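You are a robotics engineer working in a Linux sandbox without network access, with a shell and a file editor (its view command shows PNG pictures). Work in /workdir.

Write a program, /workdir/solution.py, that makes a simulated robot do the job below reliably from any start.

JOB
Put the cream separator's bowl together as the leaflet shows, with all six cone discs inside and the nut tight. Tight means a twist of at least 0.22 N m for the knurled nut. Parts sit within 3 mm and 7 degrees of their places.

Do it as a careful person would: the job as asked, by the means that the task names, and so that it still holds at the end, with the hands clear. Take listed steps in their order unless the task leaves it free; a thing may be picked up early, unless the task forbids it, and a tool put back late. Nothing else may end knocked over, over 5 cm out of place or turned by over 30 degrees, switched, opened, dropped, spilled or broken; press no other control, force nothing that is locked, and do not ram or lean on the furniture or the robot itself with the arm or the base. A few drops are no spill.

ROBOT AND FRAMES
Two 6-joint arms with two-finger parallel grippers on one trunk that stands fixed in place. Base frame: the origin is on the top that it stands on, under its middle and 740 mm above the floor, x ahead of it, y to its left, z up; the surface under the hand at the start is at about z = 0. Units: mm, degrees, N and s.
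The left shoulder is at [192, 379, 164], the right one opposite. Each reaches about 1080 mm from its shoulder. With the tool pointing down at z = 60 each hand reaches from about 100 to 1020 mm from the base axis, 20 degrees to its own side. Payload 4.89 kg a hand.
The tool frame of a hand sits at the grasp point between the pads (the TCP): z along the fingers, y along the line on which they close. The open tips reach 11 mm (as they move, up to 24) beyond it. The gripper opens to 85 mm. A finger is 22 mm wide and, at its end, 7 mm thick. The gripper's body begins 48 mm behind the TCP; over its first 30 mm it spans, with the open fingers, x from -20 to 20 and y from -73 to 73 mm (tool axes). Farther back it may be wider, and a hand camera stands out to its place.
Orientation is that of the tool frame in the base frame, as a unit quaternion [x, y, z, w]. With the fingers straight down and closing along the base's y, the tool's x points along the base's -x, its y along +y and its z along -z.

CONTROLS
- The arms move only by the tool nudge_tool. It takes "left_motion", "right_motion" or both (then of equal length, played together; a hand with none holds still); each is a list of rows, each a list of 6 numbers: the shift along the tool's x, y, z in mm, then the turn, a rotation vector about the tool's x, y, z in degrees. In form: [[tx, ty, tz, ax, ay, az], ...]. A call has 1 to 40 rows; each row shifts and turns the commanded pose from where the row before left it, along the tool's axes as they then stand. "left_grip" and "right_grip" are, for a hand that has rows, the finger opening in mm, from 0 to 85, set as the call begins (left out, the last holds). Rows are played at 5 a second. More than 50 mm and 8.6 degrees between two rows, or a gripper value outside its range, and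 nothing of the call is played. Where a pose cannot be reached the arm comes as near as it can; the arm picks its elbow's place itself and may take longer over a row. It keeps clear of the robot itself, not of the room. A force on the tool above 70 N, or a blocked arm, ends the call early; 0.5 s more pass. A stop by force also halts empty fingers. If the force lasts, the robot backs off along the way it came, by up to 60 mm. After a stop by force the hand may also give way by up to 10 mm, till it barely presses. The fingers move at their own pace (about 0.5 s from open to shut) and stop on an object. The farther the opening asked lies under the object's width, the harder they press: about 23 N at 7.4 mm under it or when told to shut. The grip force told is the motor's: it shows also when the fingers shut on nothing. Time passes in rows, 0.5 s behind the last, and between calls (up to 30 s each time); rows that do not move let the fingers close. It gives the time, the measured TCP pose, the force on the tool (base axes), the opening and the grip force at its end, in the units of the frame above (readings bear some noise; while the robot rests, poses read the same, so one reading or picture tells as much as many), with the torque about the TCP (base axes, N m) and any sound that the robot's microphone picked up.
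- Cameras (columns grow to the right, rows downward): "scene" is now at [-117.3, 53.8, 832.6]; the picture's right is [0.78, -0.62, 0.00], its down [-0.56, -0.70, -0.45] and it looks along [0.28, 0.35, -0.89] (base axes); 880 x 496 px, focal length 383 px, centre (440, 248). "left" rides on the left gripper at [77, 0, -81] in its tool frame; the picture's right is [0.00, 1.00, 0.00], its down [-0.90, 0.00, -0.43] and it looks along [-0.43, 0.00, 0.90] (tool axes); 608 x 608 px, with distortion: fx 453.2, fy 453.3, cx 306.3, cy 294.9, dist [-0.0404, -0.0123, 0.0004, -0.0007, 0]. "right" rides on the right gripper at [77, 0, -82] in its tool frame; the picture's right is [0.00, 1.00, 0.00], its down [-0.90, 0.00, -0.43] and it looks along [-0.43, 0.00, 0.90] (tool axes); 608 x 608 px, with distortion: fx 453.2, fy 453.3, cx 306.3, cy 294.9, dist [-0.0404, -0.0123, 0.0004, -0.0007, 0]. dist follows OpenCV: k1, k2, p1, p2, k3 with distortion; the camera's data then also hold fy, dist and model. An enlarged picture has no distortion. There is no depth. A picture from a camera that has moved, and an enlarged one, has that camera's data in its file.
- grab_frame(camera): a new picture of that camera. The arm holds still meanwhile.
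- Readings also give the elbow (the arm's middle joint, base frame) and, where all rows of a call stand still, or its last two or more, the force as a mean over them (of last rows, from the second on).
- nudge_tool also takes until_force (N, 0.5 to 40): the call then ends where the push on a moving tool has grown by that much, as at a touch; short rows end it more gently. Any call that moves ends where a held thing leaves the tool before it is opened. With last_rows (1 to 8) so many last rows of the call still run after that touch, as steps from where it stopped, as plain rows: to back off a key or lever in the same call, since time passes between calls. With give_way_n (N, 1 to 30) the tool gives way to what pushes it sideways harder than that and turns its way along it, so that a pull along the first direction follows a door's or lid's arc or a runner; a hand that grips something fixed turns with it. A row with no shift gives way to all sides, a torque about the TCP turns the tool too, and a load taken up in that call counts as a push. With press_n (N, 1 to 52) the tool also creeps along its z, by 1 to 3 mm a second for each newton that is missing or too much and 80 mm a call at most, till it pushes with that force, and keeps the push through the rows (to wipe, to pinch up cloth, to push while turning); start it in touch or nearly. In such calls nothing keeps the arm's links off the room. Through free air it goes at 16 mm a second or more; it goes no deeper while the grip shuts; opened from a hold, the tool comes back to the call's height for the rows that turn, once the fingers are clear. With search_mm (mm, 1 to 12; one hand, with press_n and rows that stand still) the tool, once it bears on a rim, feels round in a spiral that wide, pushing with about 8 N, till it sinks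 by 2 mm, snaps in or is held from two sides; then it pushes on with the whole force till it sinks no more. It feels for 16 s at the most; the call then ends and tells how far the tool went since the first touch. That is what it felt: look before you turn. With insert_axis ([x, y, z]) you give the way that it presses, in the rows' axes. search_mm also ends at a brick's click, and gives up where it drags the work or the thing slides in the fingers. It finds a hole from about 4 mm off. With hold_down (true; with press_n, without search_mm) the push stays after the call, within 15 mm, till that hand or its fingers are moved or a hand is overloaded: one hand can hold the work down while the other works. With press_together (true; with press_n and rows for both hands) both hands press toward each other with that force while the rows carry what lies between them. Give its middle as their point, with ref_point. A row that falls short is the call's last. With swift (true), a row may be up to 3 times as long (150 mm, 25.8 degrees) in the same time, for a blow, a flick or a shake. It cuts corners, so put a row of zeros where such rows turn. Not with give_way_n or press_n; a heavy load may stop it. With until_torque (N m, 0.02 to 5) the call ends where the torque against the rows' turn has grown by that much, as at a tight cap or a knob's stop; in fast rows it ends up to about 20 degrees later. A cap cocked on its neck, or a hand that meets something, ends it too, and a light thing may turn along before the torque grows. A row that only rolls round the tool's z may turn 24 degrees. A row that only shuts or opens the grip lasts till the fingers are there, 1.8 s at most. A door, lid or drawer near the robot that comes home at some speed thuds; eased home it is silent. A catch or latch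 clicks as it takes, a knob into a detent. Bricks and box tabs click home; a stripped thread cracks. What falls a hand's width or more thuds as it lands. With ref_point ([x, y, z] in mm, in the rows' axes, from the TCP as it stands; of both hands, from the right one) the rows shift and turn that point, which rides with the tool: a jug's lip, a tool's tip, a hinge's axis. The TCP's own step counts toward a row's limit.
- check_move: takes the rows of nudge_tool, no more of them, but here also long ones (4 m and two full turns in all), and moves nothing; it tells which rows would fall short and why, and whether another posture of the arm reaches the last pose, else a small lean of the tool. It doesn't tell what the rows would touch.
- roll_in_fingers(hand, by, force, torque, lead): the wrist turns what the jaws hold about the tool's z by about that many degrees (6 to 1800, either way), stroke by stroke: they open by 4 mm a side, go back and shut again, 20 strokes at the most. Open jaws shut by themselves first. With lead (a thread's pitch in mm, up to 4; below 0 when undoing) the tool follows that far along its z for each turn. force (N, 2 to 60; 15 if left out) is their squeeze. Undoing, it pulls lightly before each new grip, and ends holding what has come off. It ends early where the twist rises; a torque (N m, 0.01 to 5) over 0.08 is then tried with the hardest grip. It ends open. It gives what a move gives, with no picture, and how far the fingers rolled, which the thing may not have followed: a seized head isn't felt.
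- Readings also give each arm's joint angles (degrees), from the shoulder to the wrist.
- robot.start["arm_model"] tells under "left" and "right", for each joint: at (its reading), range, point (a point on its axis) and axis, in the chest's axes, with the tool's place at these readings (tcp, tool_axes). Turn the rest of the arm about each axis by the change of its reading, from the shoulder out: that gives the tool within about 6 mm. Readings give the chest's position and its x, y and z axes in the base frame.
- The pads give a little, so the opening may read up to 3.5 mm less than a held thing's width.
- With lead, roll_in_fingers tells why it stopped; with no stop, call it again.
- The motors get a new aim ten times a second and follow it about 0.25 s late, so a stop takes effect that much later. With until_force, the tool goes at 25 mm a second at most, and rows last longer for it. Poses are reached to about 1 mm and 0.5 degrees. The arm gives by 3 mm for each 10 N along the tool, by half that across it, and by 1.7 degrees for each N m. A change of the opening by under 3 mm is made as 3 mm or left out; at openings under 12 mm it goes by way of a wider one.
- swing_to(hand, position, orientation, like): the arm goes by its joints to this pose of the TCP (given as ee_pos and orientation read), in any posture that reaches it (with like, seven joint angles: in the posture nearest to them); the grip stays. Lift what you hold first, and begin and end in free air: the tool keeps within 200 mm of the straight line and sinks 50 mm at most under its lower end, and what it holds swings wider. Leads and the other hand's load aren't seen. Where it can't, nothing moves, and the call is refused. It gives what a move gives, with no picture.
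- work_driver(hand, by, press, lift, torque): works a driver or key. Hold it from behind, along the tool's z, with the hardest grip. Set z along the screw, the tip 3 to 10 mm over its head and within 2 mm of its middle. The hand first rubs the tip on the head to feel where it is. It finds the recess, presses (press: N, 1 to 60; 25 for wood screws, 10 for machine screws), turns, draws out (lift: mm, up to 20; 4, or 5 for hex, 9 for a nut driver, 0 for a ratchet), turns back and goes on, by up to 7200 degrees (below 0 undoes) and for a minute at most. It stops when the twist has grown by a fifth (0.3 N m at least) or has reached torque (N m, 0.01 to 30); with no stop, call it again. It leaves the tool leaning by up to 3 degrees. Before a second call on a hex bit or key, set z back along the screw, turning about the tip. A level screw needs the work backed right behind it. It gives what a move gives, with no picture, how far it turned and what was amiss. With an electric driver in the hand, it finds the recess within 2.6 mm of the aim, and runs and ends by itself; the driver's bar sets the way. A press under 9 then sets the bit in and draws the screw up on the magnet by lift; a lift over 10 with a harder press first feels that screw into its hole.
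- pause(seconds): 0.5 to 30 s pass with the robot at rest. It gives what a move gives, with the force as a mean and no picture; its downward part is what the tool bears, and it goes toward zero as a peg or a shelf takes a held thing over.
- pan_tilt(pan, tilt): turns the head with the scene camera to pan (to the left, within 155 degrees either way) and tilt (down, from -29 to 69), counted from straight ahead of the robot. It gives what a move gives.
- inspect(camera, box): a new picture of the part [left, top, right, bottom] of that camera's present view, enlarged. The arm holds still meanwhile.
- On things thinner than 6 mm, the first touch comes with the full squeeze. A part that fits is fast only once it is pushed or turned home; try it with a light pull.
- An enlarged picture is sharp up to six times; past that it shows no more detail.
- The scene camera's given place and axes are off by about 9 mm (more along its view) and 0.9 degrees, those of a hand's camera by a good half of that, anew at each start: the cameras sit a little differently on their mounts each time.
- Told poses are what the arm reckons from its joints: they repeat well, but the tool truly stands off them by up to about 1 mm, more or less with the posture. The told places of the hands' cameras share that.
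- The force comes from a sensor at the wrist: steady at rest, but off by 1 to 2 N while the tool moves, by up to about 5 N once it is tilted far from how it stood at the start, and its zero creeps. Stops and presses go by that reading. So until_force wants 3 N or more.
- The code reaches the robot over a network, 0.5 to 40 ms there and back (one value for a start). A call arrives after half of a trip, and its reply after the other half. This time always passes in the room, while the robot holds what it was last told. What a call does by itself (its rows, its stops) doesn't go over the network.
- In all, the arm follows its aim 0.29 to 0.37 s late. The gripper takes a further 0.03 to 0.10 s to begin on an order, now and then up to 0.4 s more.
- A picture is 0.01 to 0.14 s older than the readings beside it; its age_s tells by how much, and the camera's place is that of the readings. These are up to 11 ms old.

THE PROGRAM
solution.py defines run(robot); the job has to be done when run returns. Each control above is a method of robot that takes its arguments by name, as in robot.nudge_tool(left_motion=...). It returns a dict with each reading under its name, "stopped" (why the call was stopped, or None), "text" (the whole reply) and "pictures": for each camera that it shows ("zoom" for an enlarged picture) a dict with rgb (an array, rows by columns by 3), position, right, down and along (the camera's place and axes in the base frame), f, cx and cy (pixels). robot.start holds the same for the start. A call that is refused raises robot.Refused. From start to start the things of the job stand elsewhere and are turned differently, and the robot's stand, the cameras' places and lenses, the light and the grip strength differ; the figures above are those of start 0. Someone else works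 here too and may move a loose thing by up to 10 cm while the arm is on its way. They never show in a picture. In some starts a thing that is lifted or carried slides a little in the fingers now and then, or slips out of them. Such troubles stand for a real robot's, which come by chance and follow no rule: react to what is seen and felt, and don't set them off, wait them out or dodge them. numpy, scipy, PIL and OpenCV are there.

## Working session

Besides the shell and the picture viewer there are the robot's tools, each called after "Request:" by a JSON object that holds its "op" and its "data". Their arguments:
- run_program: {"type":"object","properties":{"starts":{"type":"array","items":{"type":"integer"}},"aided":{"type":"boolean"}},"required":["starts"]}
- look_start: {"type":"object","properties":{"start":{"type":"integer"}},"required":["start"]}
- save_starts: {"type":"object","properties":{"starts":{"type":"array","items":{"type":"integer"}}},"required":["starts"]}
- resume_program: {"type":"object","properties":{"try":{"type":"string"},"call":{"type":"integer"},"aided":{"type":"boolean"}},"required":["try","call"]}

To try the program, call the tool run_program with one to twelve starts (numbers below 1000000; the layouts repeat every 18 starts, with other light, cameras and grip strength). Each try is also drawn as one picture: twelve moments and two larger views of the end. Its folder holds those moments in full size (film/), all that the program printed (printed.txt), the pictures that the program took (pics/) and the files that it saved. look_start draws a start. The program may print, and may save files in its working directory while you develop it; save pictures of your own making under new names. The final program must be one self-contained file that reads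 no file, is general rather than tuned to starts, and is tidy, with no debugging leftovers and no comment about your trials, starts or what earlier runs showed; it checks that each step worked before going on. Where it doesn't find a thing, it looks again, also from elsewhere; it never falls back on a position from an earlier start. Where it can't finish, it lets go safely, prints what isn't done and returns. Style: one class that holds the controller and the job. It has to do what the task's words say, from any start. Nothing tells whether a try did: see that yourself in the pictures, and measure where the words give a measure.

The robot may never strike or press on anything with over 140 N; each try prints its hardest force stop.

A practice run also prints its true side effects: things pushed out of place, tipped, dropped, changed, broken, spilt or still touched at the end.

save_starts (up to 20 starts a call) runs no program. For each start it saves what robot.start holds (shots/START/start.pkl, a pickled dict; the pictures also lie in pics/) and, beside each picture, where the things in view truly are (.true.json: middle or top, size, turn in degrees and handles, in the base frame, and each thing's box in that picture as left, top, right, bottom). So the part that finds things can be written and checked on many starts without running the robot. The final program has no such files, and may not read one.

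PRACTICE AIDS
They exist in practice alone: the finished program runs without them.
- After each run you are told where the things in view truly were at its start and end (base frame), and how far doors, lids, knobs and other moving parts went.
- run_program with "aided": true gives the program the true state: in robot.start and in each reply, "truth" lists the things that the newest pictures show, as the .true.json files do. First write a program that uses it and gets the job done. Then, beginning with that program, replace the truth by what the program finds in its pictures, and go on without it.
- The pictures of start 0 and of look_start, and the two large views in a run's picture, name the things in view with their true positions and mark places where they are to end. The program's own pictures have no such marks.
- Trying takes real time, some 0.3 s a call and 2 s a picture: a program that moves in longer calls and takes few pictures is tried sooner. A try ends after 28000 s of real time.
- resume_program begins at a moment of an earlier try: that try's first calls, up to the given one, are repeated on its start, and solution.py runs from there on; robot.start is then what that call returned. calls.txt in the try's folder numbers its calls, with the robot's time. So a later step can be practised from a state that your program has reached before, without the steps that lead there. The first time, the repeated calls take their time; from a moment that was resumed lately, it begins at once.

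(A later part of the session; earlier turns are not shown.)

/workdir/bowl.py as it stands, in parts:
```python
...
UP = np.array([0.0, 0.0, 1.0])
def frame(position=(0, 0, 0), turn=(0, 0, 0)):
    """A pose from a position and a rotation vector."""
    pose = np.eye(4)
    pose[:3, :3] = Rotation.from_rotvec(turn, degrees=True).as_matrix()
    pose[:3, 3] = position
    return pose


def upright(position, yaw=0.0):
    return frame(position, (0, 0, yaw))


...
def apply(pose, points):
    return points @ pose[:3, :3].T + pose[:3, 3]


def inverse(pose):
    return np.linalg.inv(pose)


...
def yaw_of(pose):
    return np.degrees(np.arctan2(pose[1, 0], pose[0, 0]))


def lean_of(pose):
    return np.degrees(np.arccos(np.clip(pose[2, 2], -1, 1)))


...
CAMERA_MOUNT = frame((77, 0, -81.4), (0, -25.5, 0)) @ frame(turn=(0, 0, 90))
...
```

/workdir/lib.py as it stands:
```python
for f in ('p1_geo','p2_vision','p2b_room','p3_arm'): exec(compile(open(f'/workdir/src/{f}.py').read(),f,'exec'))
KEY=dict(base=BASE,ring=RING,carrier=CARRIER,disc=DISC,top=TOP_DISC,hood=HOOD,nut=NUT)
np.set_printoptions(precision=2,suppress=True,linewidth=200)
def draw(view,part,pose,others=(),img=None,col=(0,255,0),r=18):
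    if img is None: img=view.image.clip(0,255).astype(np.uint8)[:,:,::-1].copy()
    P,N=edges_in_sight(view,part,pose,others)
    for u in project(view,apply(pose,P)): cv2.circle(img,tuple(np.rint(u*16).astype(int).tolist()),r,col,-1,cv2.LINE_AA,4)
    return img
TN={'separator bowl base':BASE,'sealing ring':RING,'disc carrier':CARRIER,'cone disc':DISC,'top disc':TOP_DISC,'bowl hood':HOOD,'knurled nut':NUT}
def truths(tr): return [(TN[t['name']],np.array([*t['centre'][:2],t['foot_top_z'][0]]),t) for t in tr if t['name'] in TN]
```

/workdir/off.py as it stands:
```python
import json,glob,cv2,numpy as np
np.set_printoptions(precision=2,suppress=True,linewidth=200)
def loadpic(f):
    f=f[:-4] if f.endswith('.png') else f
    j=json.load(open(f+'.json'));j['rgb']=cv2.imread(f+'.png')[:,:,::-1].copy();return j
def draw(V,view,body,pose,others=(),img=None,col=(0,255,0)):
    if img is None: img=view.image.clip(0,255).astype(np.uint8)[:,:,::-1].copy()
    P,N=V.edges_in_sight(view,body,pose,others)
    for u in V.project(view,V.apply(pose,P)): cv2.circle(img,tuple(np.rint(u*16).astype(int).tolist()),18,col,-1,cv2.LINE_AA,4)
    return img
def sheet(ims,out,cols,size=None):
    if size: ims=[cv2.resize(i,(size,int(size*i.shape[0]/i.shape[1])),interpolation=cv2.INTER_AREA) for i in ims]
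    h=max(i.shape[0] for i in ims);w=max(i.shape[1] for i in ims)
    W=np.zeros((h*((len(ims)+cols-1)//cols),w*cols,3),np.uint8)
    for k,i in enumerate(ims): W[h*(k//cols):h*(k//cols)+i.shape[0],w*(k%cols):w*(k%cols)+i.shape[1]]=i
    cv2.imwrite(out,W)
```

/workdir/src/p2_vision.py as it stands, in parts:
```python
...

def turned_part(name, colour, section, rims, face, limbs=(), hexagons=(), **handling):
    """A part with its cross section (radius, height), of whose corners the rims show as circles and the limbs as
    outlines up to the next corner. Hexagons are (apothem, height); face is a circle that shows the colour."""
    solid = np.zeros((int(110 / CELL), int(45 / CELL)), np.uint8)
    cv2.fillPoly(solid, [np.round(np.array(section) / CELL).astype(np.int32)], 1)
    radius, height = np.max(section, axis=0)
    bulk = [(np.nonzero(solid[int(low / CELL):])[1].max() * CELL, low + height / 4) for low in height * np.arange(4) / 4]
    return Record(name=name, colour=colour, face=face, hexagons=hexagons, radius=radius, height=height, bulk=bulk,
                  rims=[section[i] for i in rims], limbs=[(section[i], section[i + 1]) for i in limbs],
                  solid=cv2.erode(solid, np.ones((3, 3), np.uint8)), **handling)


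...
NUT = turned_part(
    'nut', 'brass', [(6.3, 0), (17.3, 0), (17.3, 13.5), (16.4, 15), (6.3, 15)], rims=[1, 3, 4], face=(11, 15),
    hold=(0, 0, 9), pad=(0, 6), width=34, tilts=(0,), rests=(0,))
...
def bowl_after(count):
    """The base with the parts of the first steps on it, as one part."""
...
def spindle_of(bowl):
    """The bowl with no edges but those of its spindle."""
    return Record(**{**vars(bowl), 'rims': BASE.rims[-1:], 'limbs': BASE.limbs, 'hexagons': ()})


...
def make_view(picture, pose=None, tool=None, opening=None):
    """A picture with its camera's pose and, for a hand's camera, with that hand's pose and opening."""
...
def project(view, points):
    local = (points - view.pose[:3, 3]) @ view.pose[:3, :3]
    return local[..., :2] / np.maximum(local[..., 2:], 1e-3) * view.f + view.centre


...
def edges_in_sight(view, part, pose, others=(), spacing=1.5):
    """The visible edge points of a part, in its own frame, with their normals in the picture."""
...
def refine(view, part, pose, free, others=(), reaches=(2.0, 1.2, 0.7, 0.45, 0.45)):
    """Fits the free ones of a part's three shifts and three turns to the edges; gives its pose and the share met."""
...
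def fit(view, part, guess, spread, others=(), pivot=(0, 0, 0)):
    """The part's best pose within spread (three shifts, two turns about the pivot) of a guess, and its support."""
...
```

```bash
cd /workdir; grep -E "dyaw|SEAT|TROUBLE|STEP" runs/021_start28/log.txt | sed -n '/STEP 6/,$p' | grep -v "^LOCATE\|^LOAD" | cut -c1-200 | head -24; cut -c1-200 runs/021_start28/log.txt | sed -n '/STEP 11/,$p' | head -105 | grep -v "fit " | sed 's/stopped in row/st/; s/(right hand): the//; s/rows//'
```

```text
STEP 6 cone disc call 89
   carrier dyaw 1.6
SEAT [('cone disc', [273.0, 19.0, 35.0], 26.0, 0), ('cone disc', [273.0, 19.0, 43.0], 34.0, 0), ('cone disc', [272.0, 19.0, 39.0], 30.0, 0), ('cone disc', [273.0, 19.0, 47.0], 38.0, 0)]
STEP 7 cone disc call 102
   carrier dyaw 2.4
SEAT [('cone disc', [273.0, 19.0, 35.0], 26.0, 0), ('cone disc', [273.0, 19.0, 43.0], 34.0, 0), ('cone disc', [273.0, 19.0, 39.0], 30.0, 0), ('cone disc', [273.0, 19.0, 47.0], 38.0, 0), ('cone disc', 
STEP 8 cone disc call 115
   carrier dyaw -0.1
SEAT [('cone disc', [273.0, 19.0, 35.0], 26.0, 0), ('cone disc', [273.0, 19.0, 43.0], 33.0, 0), ('cone disc', [273.0, 19.0, 55.0], 45.0, 0), ('cone disc', [273.0, 19.0, 39.0], 29.0, 0), ('cone disc', 
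STEP 9 top disc call 128
   carrier dyaw -2.0
SEAT [('top disc', [273.0, 19.0, 66.0], 49.0, 0)]
STEP 10 hood call 141
   carrier dyaw 6.3
SEAT [('bowl hood', [274.0, 20.0, 55.0], 19.0, 0)]
STEP 11 nut call 154
   carrier dyaw -26.7
TROUBLE the nut did not come tight
STEP 11 nut call 238
TROUBLE neither hand can get at the nut
STEP 11 nut call 240
TROUBLE neither hand can get at the nut
STEP 11 nut call 241
TROUBLE neither hand can get at the nut
STEP 11 nut call 154
TAKE right nut [ 282.3 -203.5    0. ]
  #155 t338.9 r 13  [281.6, -203.7, 149.8] [ 19. -25. 139. 114.  90.  99.] F [0.4, 0.2, -0.4] Tz -0.01 w 48.0  
  #156 pic44 {'camera': 'right', 'box': [0, 0, 608, 608]}
LOCATE nut [ 281.6 -204.5    0. ] lean 0.0 yaw 0.1 | err [-0.4  0.5 -0.5] tilt 0 
  #157 t340.5 r 3  [281.2, -204.9, 149.8] [ 18. -25. 139. 114.  90.  99.] F [0.4, 0.7, -0.6] Tz -0.02 w 48.0  
  #158 t346.1 r 3 {'until_force': 5.0} [280.8, -205.0, 27.2] [ 18.  -7. 151. 144.  90.  99.] F [0.3, -0.6, 0.8] Tz -0.02 w 48.0  
  #159 t347.6 r 3  [280.7, -205.1, 27.1] [ 18.  -7. 151. 144.  90.  98.] F [-0.4, -0.3, 0.5] Tz -0.01 w 33.9  
  #160 t349.9 r 8  [281.1, -204.9, 150.0] [ 18. -25. 139. 114.  90.  98.] F [0.2, -0.5, -2.0] Tz -0.02 w 33.9  
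  #161 t358.8 r 40  [224.4, -7.3, 153.6] [  50.   -2.  122.  119.   90. -133.] F [0.3, 0.2, -1.1] Tz -0.02 w 33.9  
  #162 t360.3 r 4  [217.3, 3.7, 152.9] [  52.   -1.  121.  120.   90. -144.] F [0.1, -1.1, -1.1] Tz -0.01 w 33.9  
  #163 pic45 {'camera': 'right', 'box': [0, 0, 608, 608]}
LOAD moved [-0.6 -2.  -1.1] [-1.3 -0.3  0. ] nut [215.9   3.3 124.7] lean 1.4 yaw -83.6 | err [-2.  -0.6 -1.8] tilt 0 
BOWL base [273.8  19.4   0. ] lean 0.0 yaw 33.3 | err [ 0.8  0.4 -0.5] tilt 0 
   carrier dyaw -26.7
  #164 t363.0 r 4  [274.8, 19.1, 153.7] [  48.    4.  116.  121.   91. -145.] F [-0.2, 0.0, -1.4] Tz -0.01 w 33.9  
  #165 t364.9 r 1 {'until_force': 5.0} [274.4, 19.2, 129.6] [  48.    5.  118.  125.   91. -145.] F [-0.3, 0.1, 0.9] Tz -0.01 w 33.9 st 1  force on the tool changed by
  #166 t366.2 r 3 {'press_n': 5} [274.5, 19.3, 129.6] [  48.    5.  118.  125.   91. -145.] F [-0.5, -0.2, 3.5] Tz 0.0 w 33.9  
  #167 t374.7 r 39 {'press_n': 5} [273.2, 19.8, 127.4] [ 48.   6. 118. 125.  89. 150.] F [-3.4, -1.0, 3.4] Tz 0.03 w 33.9  
  #168 t376.4 r 5 {'until_force': 7} [273.2, 19.8, 127.4] [ 48.   6. 118. 125.  89. 150.] F [0.3, 1.1, -6.1] Tz -0.05 w 33.9  
  #169 t377.7 r 3  [273.8, 19.9, 127.3] [ 48.   6. 118. 125.  89. 150.] F [0.1, 0.4, -12.5] Tz -0.01 w 33.9  
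  #170 t380.1 r 3  [273.8, 19.9, 127.2] [ 48.   6. 118. 125.  89. 150.] F [0.2, 0.3, -0.3] Tz -0.02 w 46.5  
  #171 t388.6 r 39  [273.7, 19.9, 130.4] [  48.    5.  118.  125.   90. -150.] F [0.0, 0.1, 0.6] Tz -0.01 w 46.5  
  #172 t389.9 r 3  [273.8, 20.0, 126.4] [  48.    6.  118.  124.   90. -150.] F [0.6, 0.9, 0.5] Tz 0.0 w 46.5  
  #173 t391.6 r 3  [273.9, 20.3, 126.7] [  48.    6.  118.  124.   90. -150.] F [0.1, 0.4, 1.1] Tz 0.01 w 31.5  
  #174 t401.0 r 39 {'until_torque': 0.12} [273.7, 20.4, 124.9] [ 48.   6. 118. 124.  90. 150.] F [0.5, 0.3, -3.1] Tz 0.01 w 31.5  
  #175 t403.6 r 3  [273.9, 20.1, 126.0] [ 48.   6. 118. 124.  90. 150.] F [-0.2, -0.3, -0.7] Tz -0.02 w 45.9  
  #176 t412.1 r 39  [274.4, 18.9, 126.0] [  48.    6.  118.  124.   90. -150.] F [-0.1, 1.1, 0.1] Tz -0.03 w 45.9  
  #177 t413.4 r 3  [273.8, 19.7, 124.9] [  48.    6.  118.  124.   90. -150.] F [0.2, 1.0, 0.1] Tz -0.02 w 45.9  
  #178 t414.9 r 3  [273.7, 20.1, 125.0] [  48.    6.  118.  124.   90. -150.] F [-0.6, 2.8, 0.3] Tz -0.01 w 33.6  
  #179 t424.3 r 39 {'until_torque': 0.12} [273.0, 19.3, 123.4] [ 48.   6. 118. 124.  90. 150.] F [0.4, 0.7, -4.0] Tz 0.0 w 33.6  
  #180 t426.7 r 3  [273.7, 19.0, 125.2] [ 48.   6. 118. 124.  90. 150.] F [0.0, -0.3, -0.2] Tz -0.01 w 45.9  
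  #181 t435.2 r 39  [273.4, 19.0, 124.8] [  48.    6.  118.  124.   90. -150.] F [-0.2, -0.6, -0.3] Tz -0.01 w 45.9  
  #182 t436.5 r 3  [273.5, 18.9, 123.7] [  48.    6.  118.  124.   90. -150.] F [-0.6, -0.5, -0.3] Tz -0.01 w 45.9  
  #183 t438.0 r 3  [273.3, 19.4, 123.8] [  48.    6.  118.  124.   90. -150.] F [-1.0, 3.3, 0.2] Tz -0.01 w 33.6  
  #184 t447.4 r 39 {'until_torque': 0.12} [273.9, 18.8, 122.6] [ 48.   6. 118. 124.  90. 150.] F [2.2, 0.5, -0.9] Tz -0.02 w 31.2  
  #185 t449.9 r 3  [273.8, 18.7, 123.6] [ 48.   6. 118. 124.  90. 150.] F [0.3, 0.8, -0.5] Tz -0.01 w 45.9  
  #186 t458.4 r 39  [273.2, 19.8, 123.4] [  48.    6.  118.  124.   90. -150.] F [0.7, 0.6, -0.3] Tz -0.03 w 45.9  
  #187 t459.6 r 3  [273.2, 19.8, 121.2] [  48.    6.  118.  124.   90. -150.] F [0.7, 1.1, -0.3] Tz -0.02 w 45.9  
  #188 t461.1 r 3  [273.5, 18.8, 121.0] [  48.    6.  118.  125.   90. -150.] F [1.1, -3.6, -0.5] Tz -0.01 w 33.6  
  #189 t470.6 r 39 {'until_torque': 0.12} [273.3, 19.3, 119.5] [ 48.   7. 118. 125.  90. 150.] F [0.3, -0.2, -6.6] Tz -0.01 w 33.6  
  #190 t473.4 r 3  [273.7, 19.4, 117.1] [ 48.   7. 119. 125.  90. 150.] F [0.7, -0.3, -0.5] Tz 0.0 w 45.9  
  #191 t481.9 r 39  [273.5, 19.4, 121.1] [  48.    7.  118.  124.   90. -150.] F [0.4, 0.1, -1.0] Tz -0.02 w 45.9  
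  #192 t483.2 r 3  [273.5, 19.4, 121.1] [  48.    6.  118.  124.   90. -150.] F [0.4, 0.0, -1.0] Tz -0.01 w 45.9  
  #193 t484.7 r 3  [274.0, 19.6, 121.2] [  48.    6.  118.  124.   90. -150.] F [0.5, -0.1, -1.0] Tz -0.04 w 33.6  
  #194 t494.5 r 39 {'until_torque': 0.12} [273.9, 19.6, 120.0] [ 48.   7. 118. 125.  90. 150.] F [-0.1, 0.8, -0.1] Tz 0.02 w 31.5  
  #195 t496.9 r 3  [273.9, 19.6, 121.0] [ 48.   6. 118. 124.  90. 150.] F [0.3, 0.9, -0.2] Tz -0.01 w 45.9  
  #196 t505.4 r 39  [273.9, 19.6, 121.0] [  48.    6.  118.  125.   90. -150.] F [0.4, 0.3, -0.2] Tz -0.01 w 45.9  
  #197 t506.7 r 3  [274.0, 19.5, 118.8] [  48.    7.  118.  125.   90. -150.] F [-0.3, 0.4, -0.3] Tz 0.0 w 45.9  
  #198 t508.2 r 3  [274.0, 19.4, 119.0] [  48.    7.  118.  125.   90. -150.] F [-0.6, 0.8, -0.9] Tz 0.01 w 33.6  
  #199 t517.6 r 39 {'until_torque': 0.12} [273.9, 19.7, 117.3] [ 48.   7. 119. 125.  90. 150.] F [0.9, 0.4, 0.2] Tz 0.0 w 33.6  
  #200 t520.1 r 3  [273.8, 19.5, 118.7] [ 48.   7. 118. 125.  90. 150.] F [-0.4, 0.3, -0.9] Tz -0.01 w 45.9  
  #201 t528.6 r 39  [273.8, 19.6, 118.6] [  48.    7.  118.  125.   90. -150.] F [0.3, -0.2, -0.8] Tz -0.01 w 45.9  
  #202 t529.9 r 3  [273.8, 19.6, 118.6] [  48.    7.  118.  125.   90. -150.] F [0.2, 0.1, -0.8] Tz -0.01 w 45.9  
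  #203 t531.4 r 3  [274.0, 19.3, 118.6] [  48.    7.  118.  125.   90. -150.] F [0.1, 0.0, -1.0] Tz 0.03 w 33.6  
  #204 t533.3 r 39 {'until_torque': 0.12} [273.5, 19.7, 118.3] [  48.    7.  118.  125.   90. -106.] F [0.8, -0.1, 0.8] Tz -0.16 w 31.2 st 8  torque grew by the amount
  #205 t534.8 r 3  [273.5, 19.7, 118.3] [  48.    7.  118.  125.   90. -107.] F [0.5, 0.3, 0.4] Tz 0.0 w 45.9  
  #206 t536.9 r 7  [273.5, 19.7, 118.1] [  48.    7.  118.  125.   90. -151.] F [-0.1, -0.1, -0.4] Tz -0.01 w 45.9  
  #207 t538.2 r 3  [273.8, 19.8, 119.0] [  48.    7.  118.  125.   90. -151.] F [-0.2, 0.0, -0.7] Tz -0.01 w 45.9  
  #208 t539.7 r 3  [273.8, 20.0, 119.1] [  48.    7.  118.  125.   90. -150.] F [-0.1, 2.1, -0.3] Tz -0.04 w 31.5  
  #209 t541.0 r 3 {'press_n': 16} [274.1, 20.2, 117.1] [  48.    7.  119.  126.   90. -151.] F [-1.8, 0.9, 12.3] Tz 0.05 w 31.2  
  #210 t542.3 r 3 {'press_n': 16} [275.0, 20.1, 115.1] [  48.    7.  119.  126.   90. -139.] F [-0.2, -0.4, 13.3] Tz 0.35 w 31.5  
  #211 t543.6 r 3 {'press_n': 16} [275.2, 20.2, 113.7] [  48.    7.  119.  126.   90. -127.] F [0.4, 2.9, 12.0] Tz 0.13 w 31.2  
  #212 t544.9 r 3 {'press_n': 16} [275.3, 19.4, 113.5] [  48.    7.  119.  126.   90. -115.] F [1.4, -1.6, 14.4] Tz 0.24 w 31.5  
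  #213 t546.8 r 3  [275.3, 19.4, 113.5] [  48.    7.  119.  126.   90. -115.] F [0.4, 0.5, -0.5] Tz 0.0 w 45.9  
  #214 t548.7 r 6  [274.1, 20.0, 107.2] [  48.    8.  119.  127.   90. -149.] F [0.7, 0.2, 0.5] Tz 0.01 w 45.9  
  #215 t550.0 r 3  [273.4, 19.7, 118.6] [  48.    7.  118.  125.   90. -150.] F [-0.1, 0.5, -0.5] Tz 0.0 w 45.9  
  #216 t551.5 r 3  [273.4, 19.7, 118.7] [  48.    7.  118.  125.   90. -150.] F [-0.2, 0.0, -0.1] Tz 0.02 w 33.3  
  #217 t552.7 r 3 {'press_n': 18} [274.0, 19.8, 115.0] [  48.    7.  119.  126.   90. -150.] F [0.3, -1.6, 12.4] Tz 0.21 w 33.3  
  #218 t554.0 r 3 {'press_n': 18} [274.4, 19.9, 113.4] [  48.    7.  119.  126.   90. -139.] F [-0.1, -2.1, 16.0] Tz 0.3 w 33.6  
  #219 t555.3 r 3 {'press_n': 18} [275.1, 20.1, 113.4] [  48.    7.  118.  126.   90. -126.] F [-0.3, -3.4, 17.7] Tz 0.17 w 33.6  
  #220 t556.6 r 3 {'press_n': 18} [274.1, 20.1, 113.3] [  48.    7.  119.  126.   90. -114.] F [-0.5, -2.5, 17.4] Tz -0.03 w 32.4  
  #221 t558.5 r 3  [274.1, 20.0, 113.3] [  48.    7.  119.  126.   90. -114.] F [0.8, 0.2, -0.4] Tz 0.0 w 45.6  
  #222 t560.4 r 6  [273.2, 19.8, 105.8] [  48.    8.  119.  127.   90. -150.] F [0.8, 0.3, 0.5] Tz 0.01 w 45.6  
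  #223 t561.7 r 3  [273.1, 19.1, 118.6] [  48.    7.  118.  125.   90. -150.] F [-0.4, 0.1, -0.1] Tz -0.01 w 45.6  
  #224 t563.2 r 3  [273.0, 19.4, 118.9] [  48.    7.  118.  125.   90. -150.] F [-1.6, 1.4, 1.5] Tz 0.06 w 31.5  
  #225 t564.5 r 3 {'press_n': 20} [273.2, 19.5, 118.1] [  48.    7.  118.  125.   90. -150.] F [-3.5, -2.6, 18.8] Tz 0.12 w 31.5  
  #226 t565.8 r 3 {'press_n': 20} [274.3, 19.6, 114.5] [  48.    7.  119.  126.   90. -139.] F [0.0, -1.0, 14.0] Tz 0.4 w 31.5  
  #227 t567.1 r 3 {'press_n': 20} [274.6, 19.7, 113.6] [  48.    7.  119.  126.   90. -127.] F [0.4, -2.0, 21.0] Tz 0.45 w 31.5  
  #228 t568.4 r 3 {'press_n': 20} [274.7, 19.6, 113.6] [  48.    7.  119.  126.   90. -115.] F [0.1, 0.1, 18.5] Tz 0.38 w 31.5  
  #229 t570.7 r 3  [274.8, 19.6, 113.6] [  48.    7.  119.  126.   90. -115.] F [0.3, -0.7, 0.6] Tz 0.0 w 45.9  
  #230 t572.6 r 6  [273.4, 19.2, 106.0] [  48.    8.  120.  127.   90. -149.] F [0.5, 0.4, -0.7] Tz 0.0 w 45.9  
  #231 t573.9 r 3  [273.3, 19.2, 119.1] [  48.    6.  118.  125.   90. -150.] F [0.0, 0.6, -0.9] Tz 0.0 w 45.9  
  #232 t575.4 r 3  [273.4, 18.9, 119.2] [  48.    6.  118.  125.   90. -150.] F [0.2, 0.3, -0.1] Tz 0.01 w 33.3  
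  #233 t576.7 r 3 {'press_n': 22} [274.4, 19.0, 114.0] [  48.    7.  119.  126.   90. -151.] F [-0.9, -3.6, 13.2] Tz 0.2 w 33.3  
  #234 t578.0 r 3 {'press_n': 22} [276.0, 19.5, 113.3] [  48.    7.  119.  126.   90. -139.] F [2.9, -1.5, 18.7] Tz 0.34 w 33.6  
  #235 t579.3 r 3 {'press_n': 22} [277.2, 19.0, 113.2] [  48.    7.  119.  126.   90. -127.] F [6.5, -3.0, 20.7] Tz 0.28 w 33.9  
  #236 t580.6 r 3 {'press_n': 22} [275.2, 19.0, 113.4] [  48.    7.  119.  126.   90. -114.] F [2.4, -1.9, 21.9] Tz 0.05 w 32.7  
TROUBLE the nut did not come tight
  #237 t582.5 r 3  [275.2, 19.0, 113.4] [  48.    7.  119.  126.   90. -114.] F [0.9, -0.2, -0.4] Tz 0.01 w 44.7  
  #238 t584.0 r 4  [274.0, 18.4, 180.9] [  48.    2.  113.  115.   90. -114.] F [-0.2, 0.4, -1.1] Tz 0.01 w 44.7  
STEP 11 nut call 238
  #239 pic46 {'camera': 'scene', 'box': [348, 204, 614, 354]}
NOTE base(274,19,0)2.00 nut(320,22,0)0.69 missing []
TROUBLE neither hand can get at the nut
  #240 t586.9 r 3  [274.0, 18.5, 189.1] [  48.    1.  112.  114.   90. -114.] F [-0.2, 0.4, -0.6] Tz 0.0 w 44.7  
STEP 11 nut call 240
TROUBLE neither hand can get at the nut
  #241 t588.4 r 3  [274.0, 18.4, 190.0] [  48.    1.  112.  113.   90. -114.] F [0.1, 0.8, -1.1] Tz 0.0 w 44.7  
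STEP 11 nut call 241
TROUBLE neither hand can get at the nut
```

```bash
cd /workdir && ls runs/021_start28/pics | tail -8; cat > t14.py <<'EOF'
from lib import *
from off import *
import glob
fs=sorted(glob.glob('runs/021_start28/pics/*.png'))
print(len(fs))
ims=[cv2.imread(f) for f in (fs[-3],fs[-2],fs[14+0],fs[20])]
sheet(ims,'pics/g.png',2)
EOF
python3 t14.py
```

```text
185_zoom.json
185_zoom.png
187_zoom.json
187_zoom.png
195_zoom.json
195_zoom.png
280_zoom.json
280_zoom.png
49
```

View /workdir/pics/g.png

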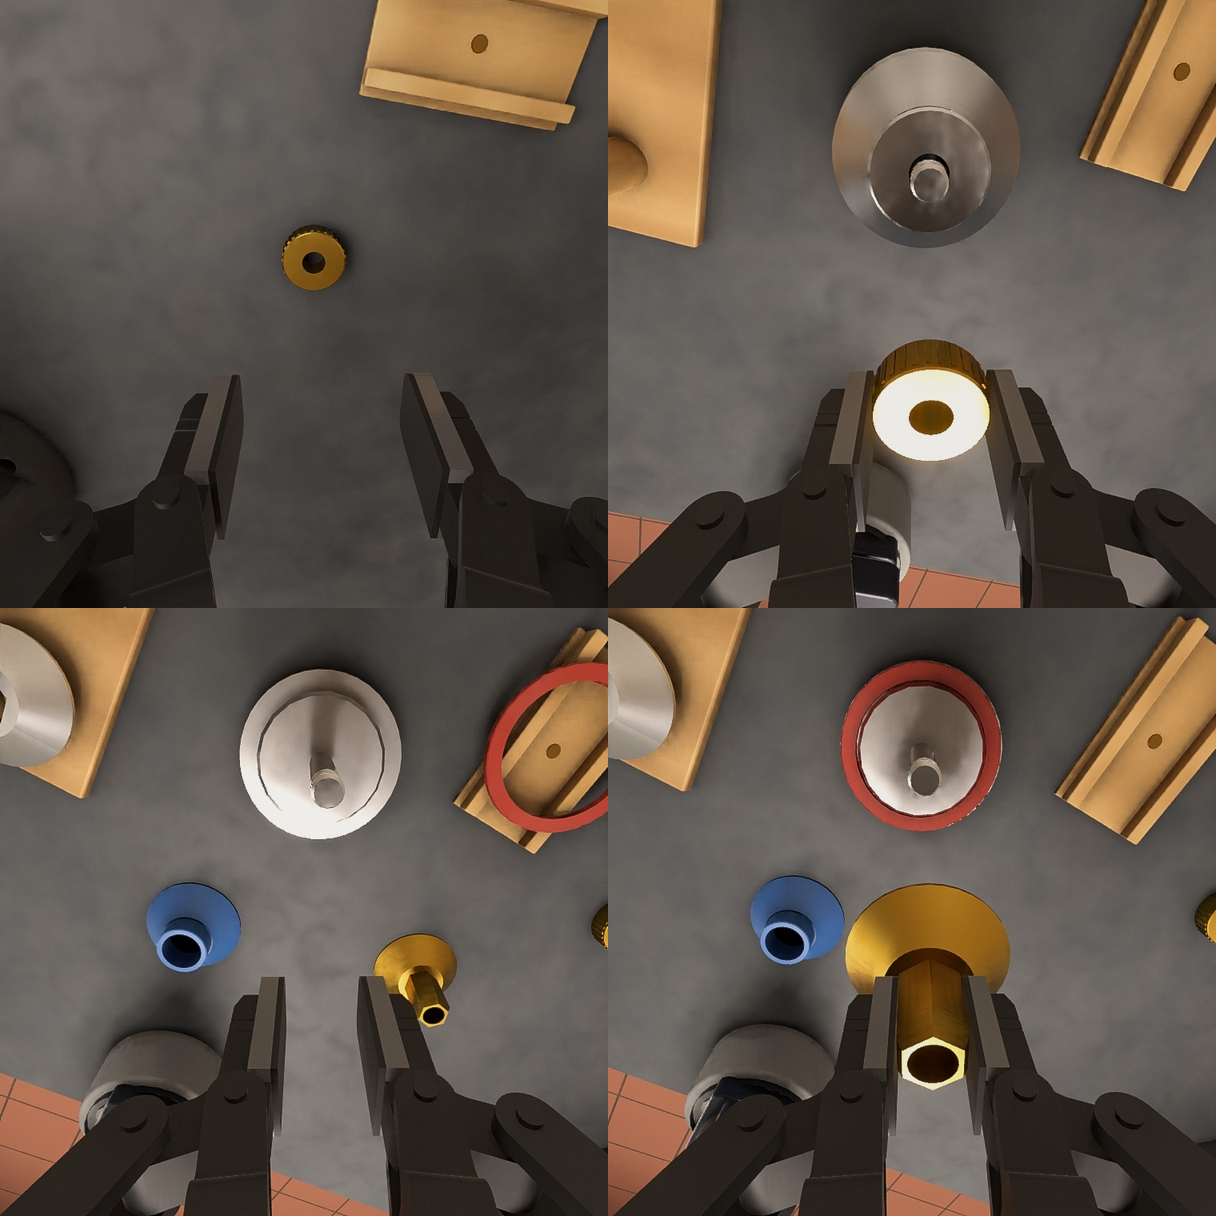

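```bash
cd /workdir && cat > t14.py <<'EOF'
from lib import *
from off import *
p=loadpic('runs/021_start28/pics/195_zoom.png');v=make_view(p)
tool=v.pose@inverse(CAMERA_MOUNT);v.tool=tool;v.opening=33.9
v.pose=tool@CAMERA_MOUNT@frame((-5,-5.2,-3.6),(.15,.07,.31))
print(tool[:3,3])
ims=[]
g=upright((217.9,3.9,126.2))
for spread in((3,3,3,7,7),(3,3,0,7,7),(3,3,0,0,0)):
    pose,s=fit(v,NUT,g,spread);print(pose[:3,3],lean_of(pose),s)
    u=project(v,pose[:3,3]+8*UP).astype(int);k=5
    im=cv2.resize(p['rgb'][u[1]-75:u[1]+75,u[0]-75:u[0]+75,::-1],None,fx=k,fy=k,interpolation=cv2.INTER_CUBIC)
    P,N=edges_in_sight(v,NUT,pose)
    for w in (project(v,apply(pose,P))-(u-75)+.5)*k-.5: cv2.circle(im,tuple(np.rint(w).astype(int).tolist()),2,(255,0,0),-1)
    ims.append(im)
sheet(ims[::2],'pics/g.png',2)
EOF
python3 t14.py
```

```text
[216.32   3.23 153.27]
[214.88   2.81 125.09] 1.4563917820542267 0.9343065693430657
[216.01   3.25 126.19] 0.49165049018577395 0.8273381294964028
[216.13   3.27 126.2 ] 0.0 0.8201438848920863
```

View /workdir/pics/g.png

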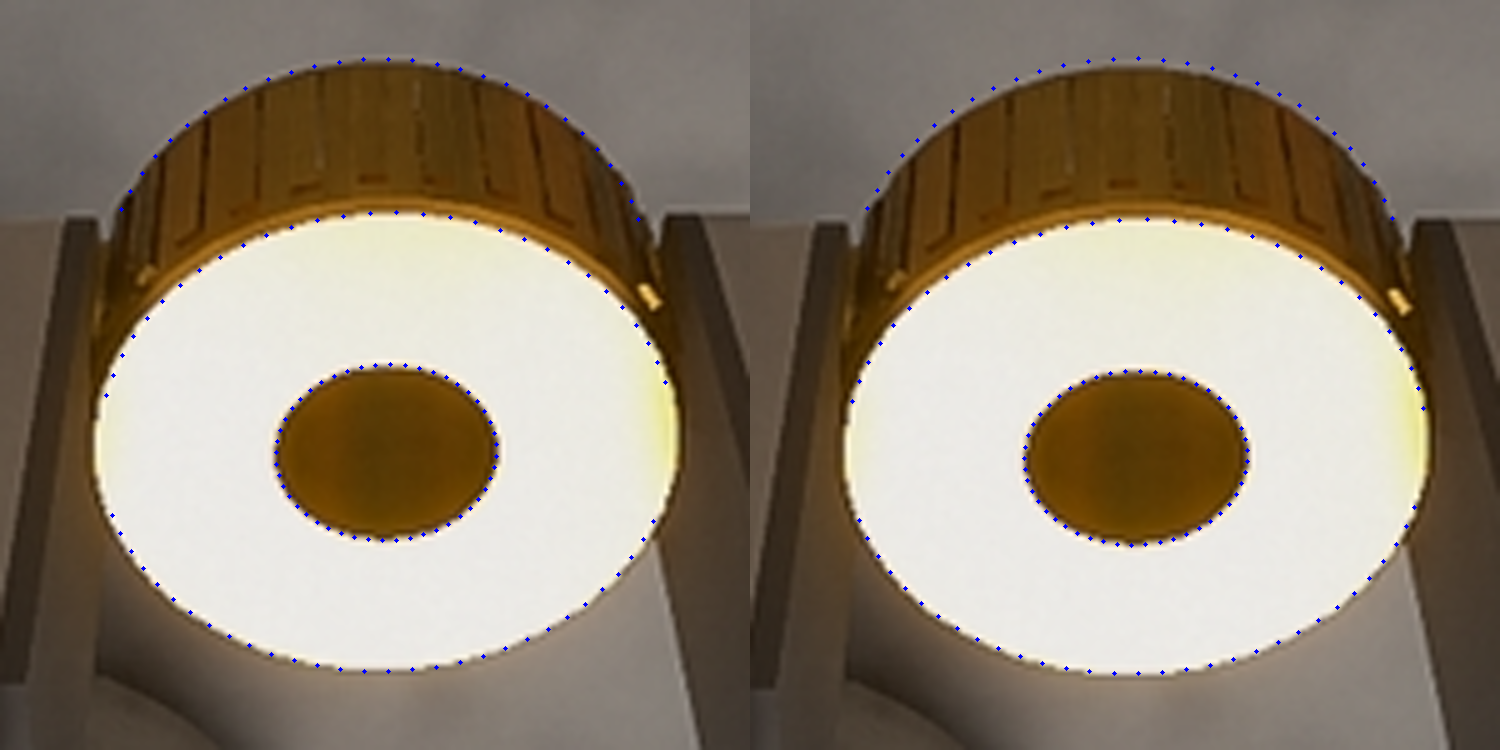

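```bash
cd /workdir && cat > t15.py <<'EOF'
from lib import *
from off import *
import glob
fs=sorted(glob.glob('runs/021_start28/pics/*.png'))[3:]
ims=[]
for n,done in zip((21,24,27,30,33,36),range(2,8)):
    p=loadpic(fs[n-1]);v=make_view(p)
    v.pose=v.pose@frame((-5,-5.2,-3.6),(.15,.07,.31))
    B=bowl_after(done)
    pose,s=fit(v,B,upright((273,19,0)),(4,4,0,0,0));y0=yaw_of(pose)
    pose,s=refine(v,spindle_of(B),pose,(0,1),reaches=(1.2,.7,.45,.45))
    out=[]
    for hexes in([(7.8,73)],[(7.8,73),(9.5,69)],[(9.5,69)]):
        C=Record(**{**vars(B),'rims':[(6.5,73)],'limbs':[],'hexagons':hexes})
        q,s=fit(v,C,upright(pose[:3,3]),(1,1,0,0,0));out.append((round(yaw_of(q),1),round(s,2)))
    print(done,round(y0,1),pose[:2,3],out)
    u=project(v,pose[:3,3]+73*UP).astype(int);k=4
    im=cv2.resize(p['rgb'][u[1]-50:u[1]+50,u[0]-50:u[0]+50,::-1],None,fx=k,fy=k,interpolation=cv2.INTER_CUBIC)
    C=Record(**{**vars(B),'rims':[(6.5,73)],'limbs':[],'hexagons':[(7.8,73),(9.5,69)]})
    P,N=edges_in_sight(v,C,q)
    for w in (project(v,apply(q,P))-(u-50)+.5)*k-.5: cv2.circle(im,tuple(np.rint(w).astype(int).tolist()),1,(255,0,0),-1)
    ims.append(im)
sheet(ims,'pics/g.png',3)
EOF
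python3 t15.py
```

```text
2 -0.2 [271.44  18.81] [(np.float64(0.3), 0.93), (np.float64(0.1), 0.81), (np.float64(-0.3), 0.75)]
3 -2.5 [271.6   18.88] [(np.float64(0.1), 0.86), (np.float64(-0.4), 0.79), (np.float64(-0.7), 0.75)]
4 3.0 [271.7   18.87] [(np.float64(0.9), 0.93), (np.float64(0.4), 0.84), (np.float64(-0.4), 0.8)]
5 3.0 [271.35  18.51] [(np.float64(0.3), 0.95), (np.float64(0.4), 0.76), (np.float64(0.5), 0.68)]
6 2.8 [271.62  18.79] [(np.float64(1.0), 0.91), (np.float64(0.4), 0.81), (np.float64(-0.0), 0.77)]
7 -0.0 [271.64  18.76] [(np.float64(0.4), 0.88), (np.float64(0.4), 0.75), (np.float64(0.2), 0.72)]
```

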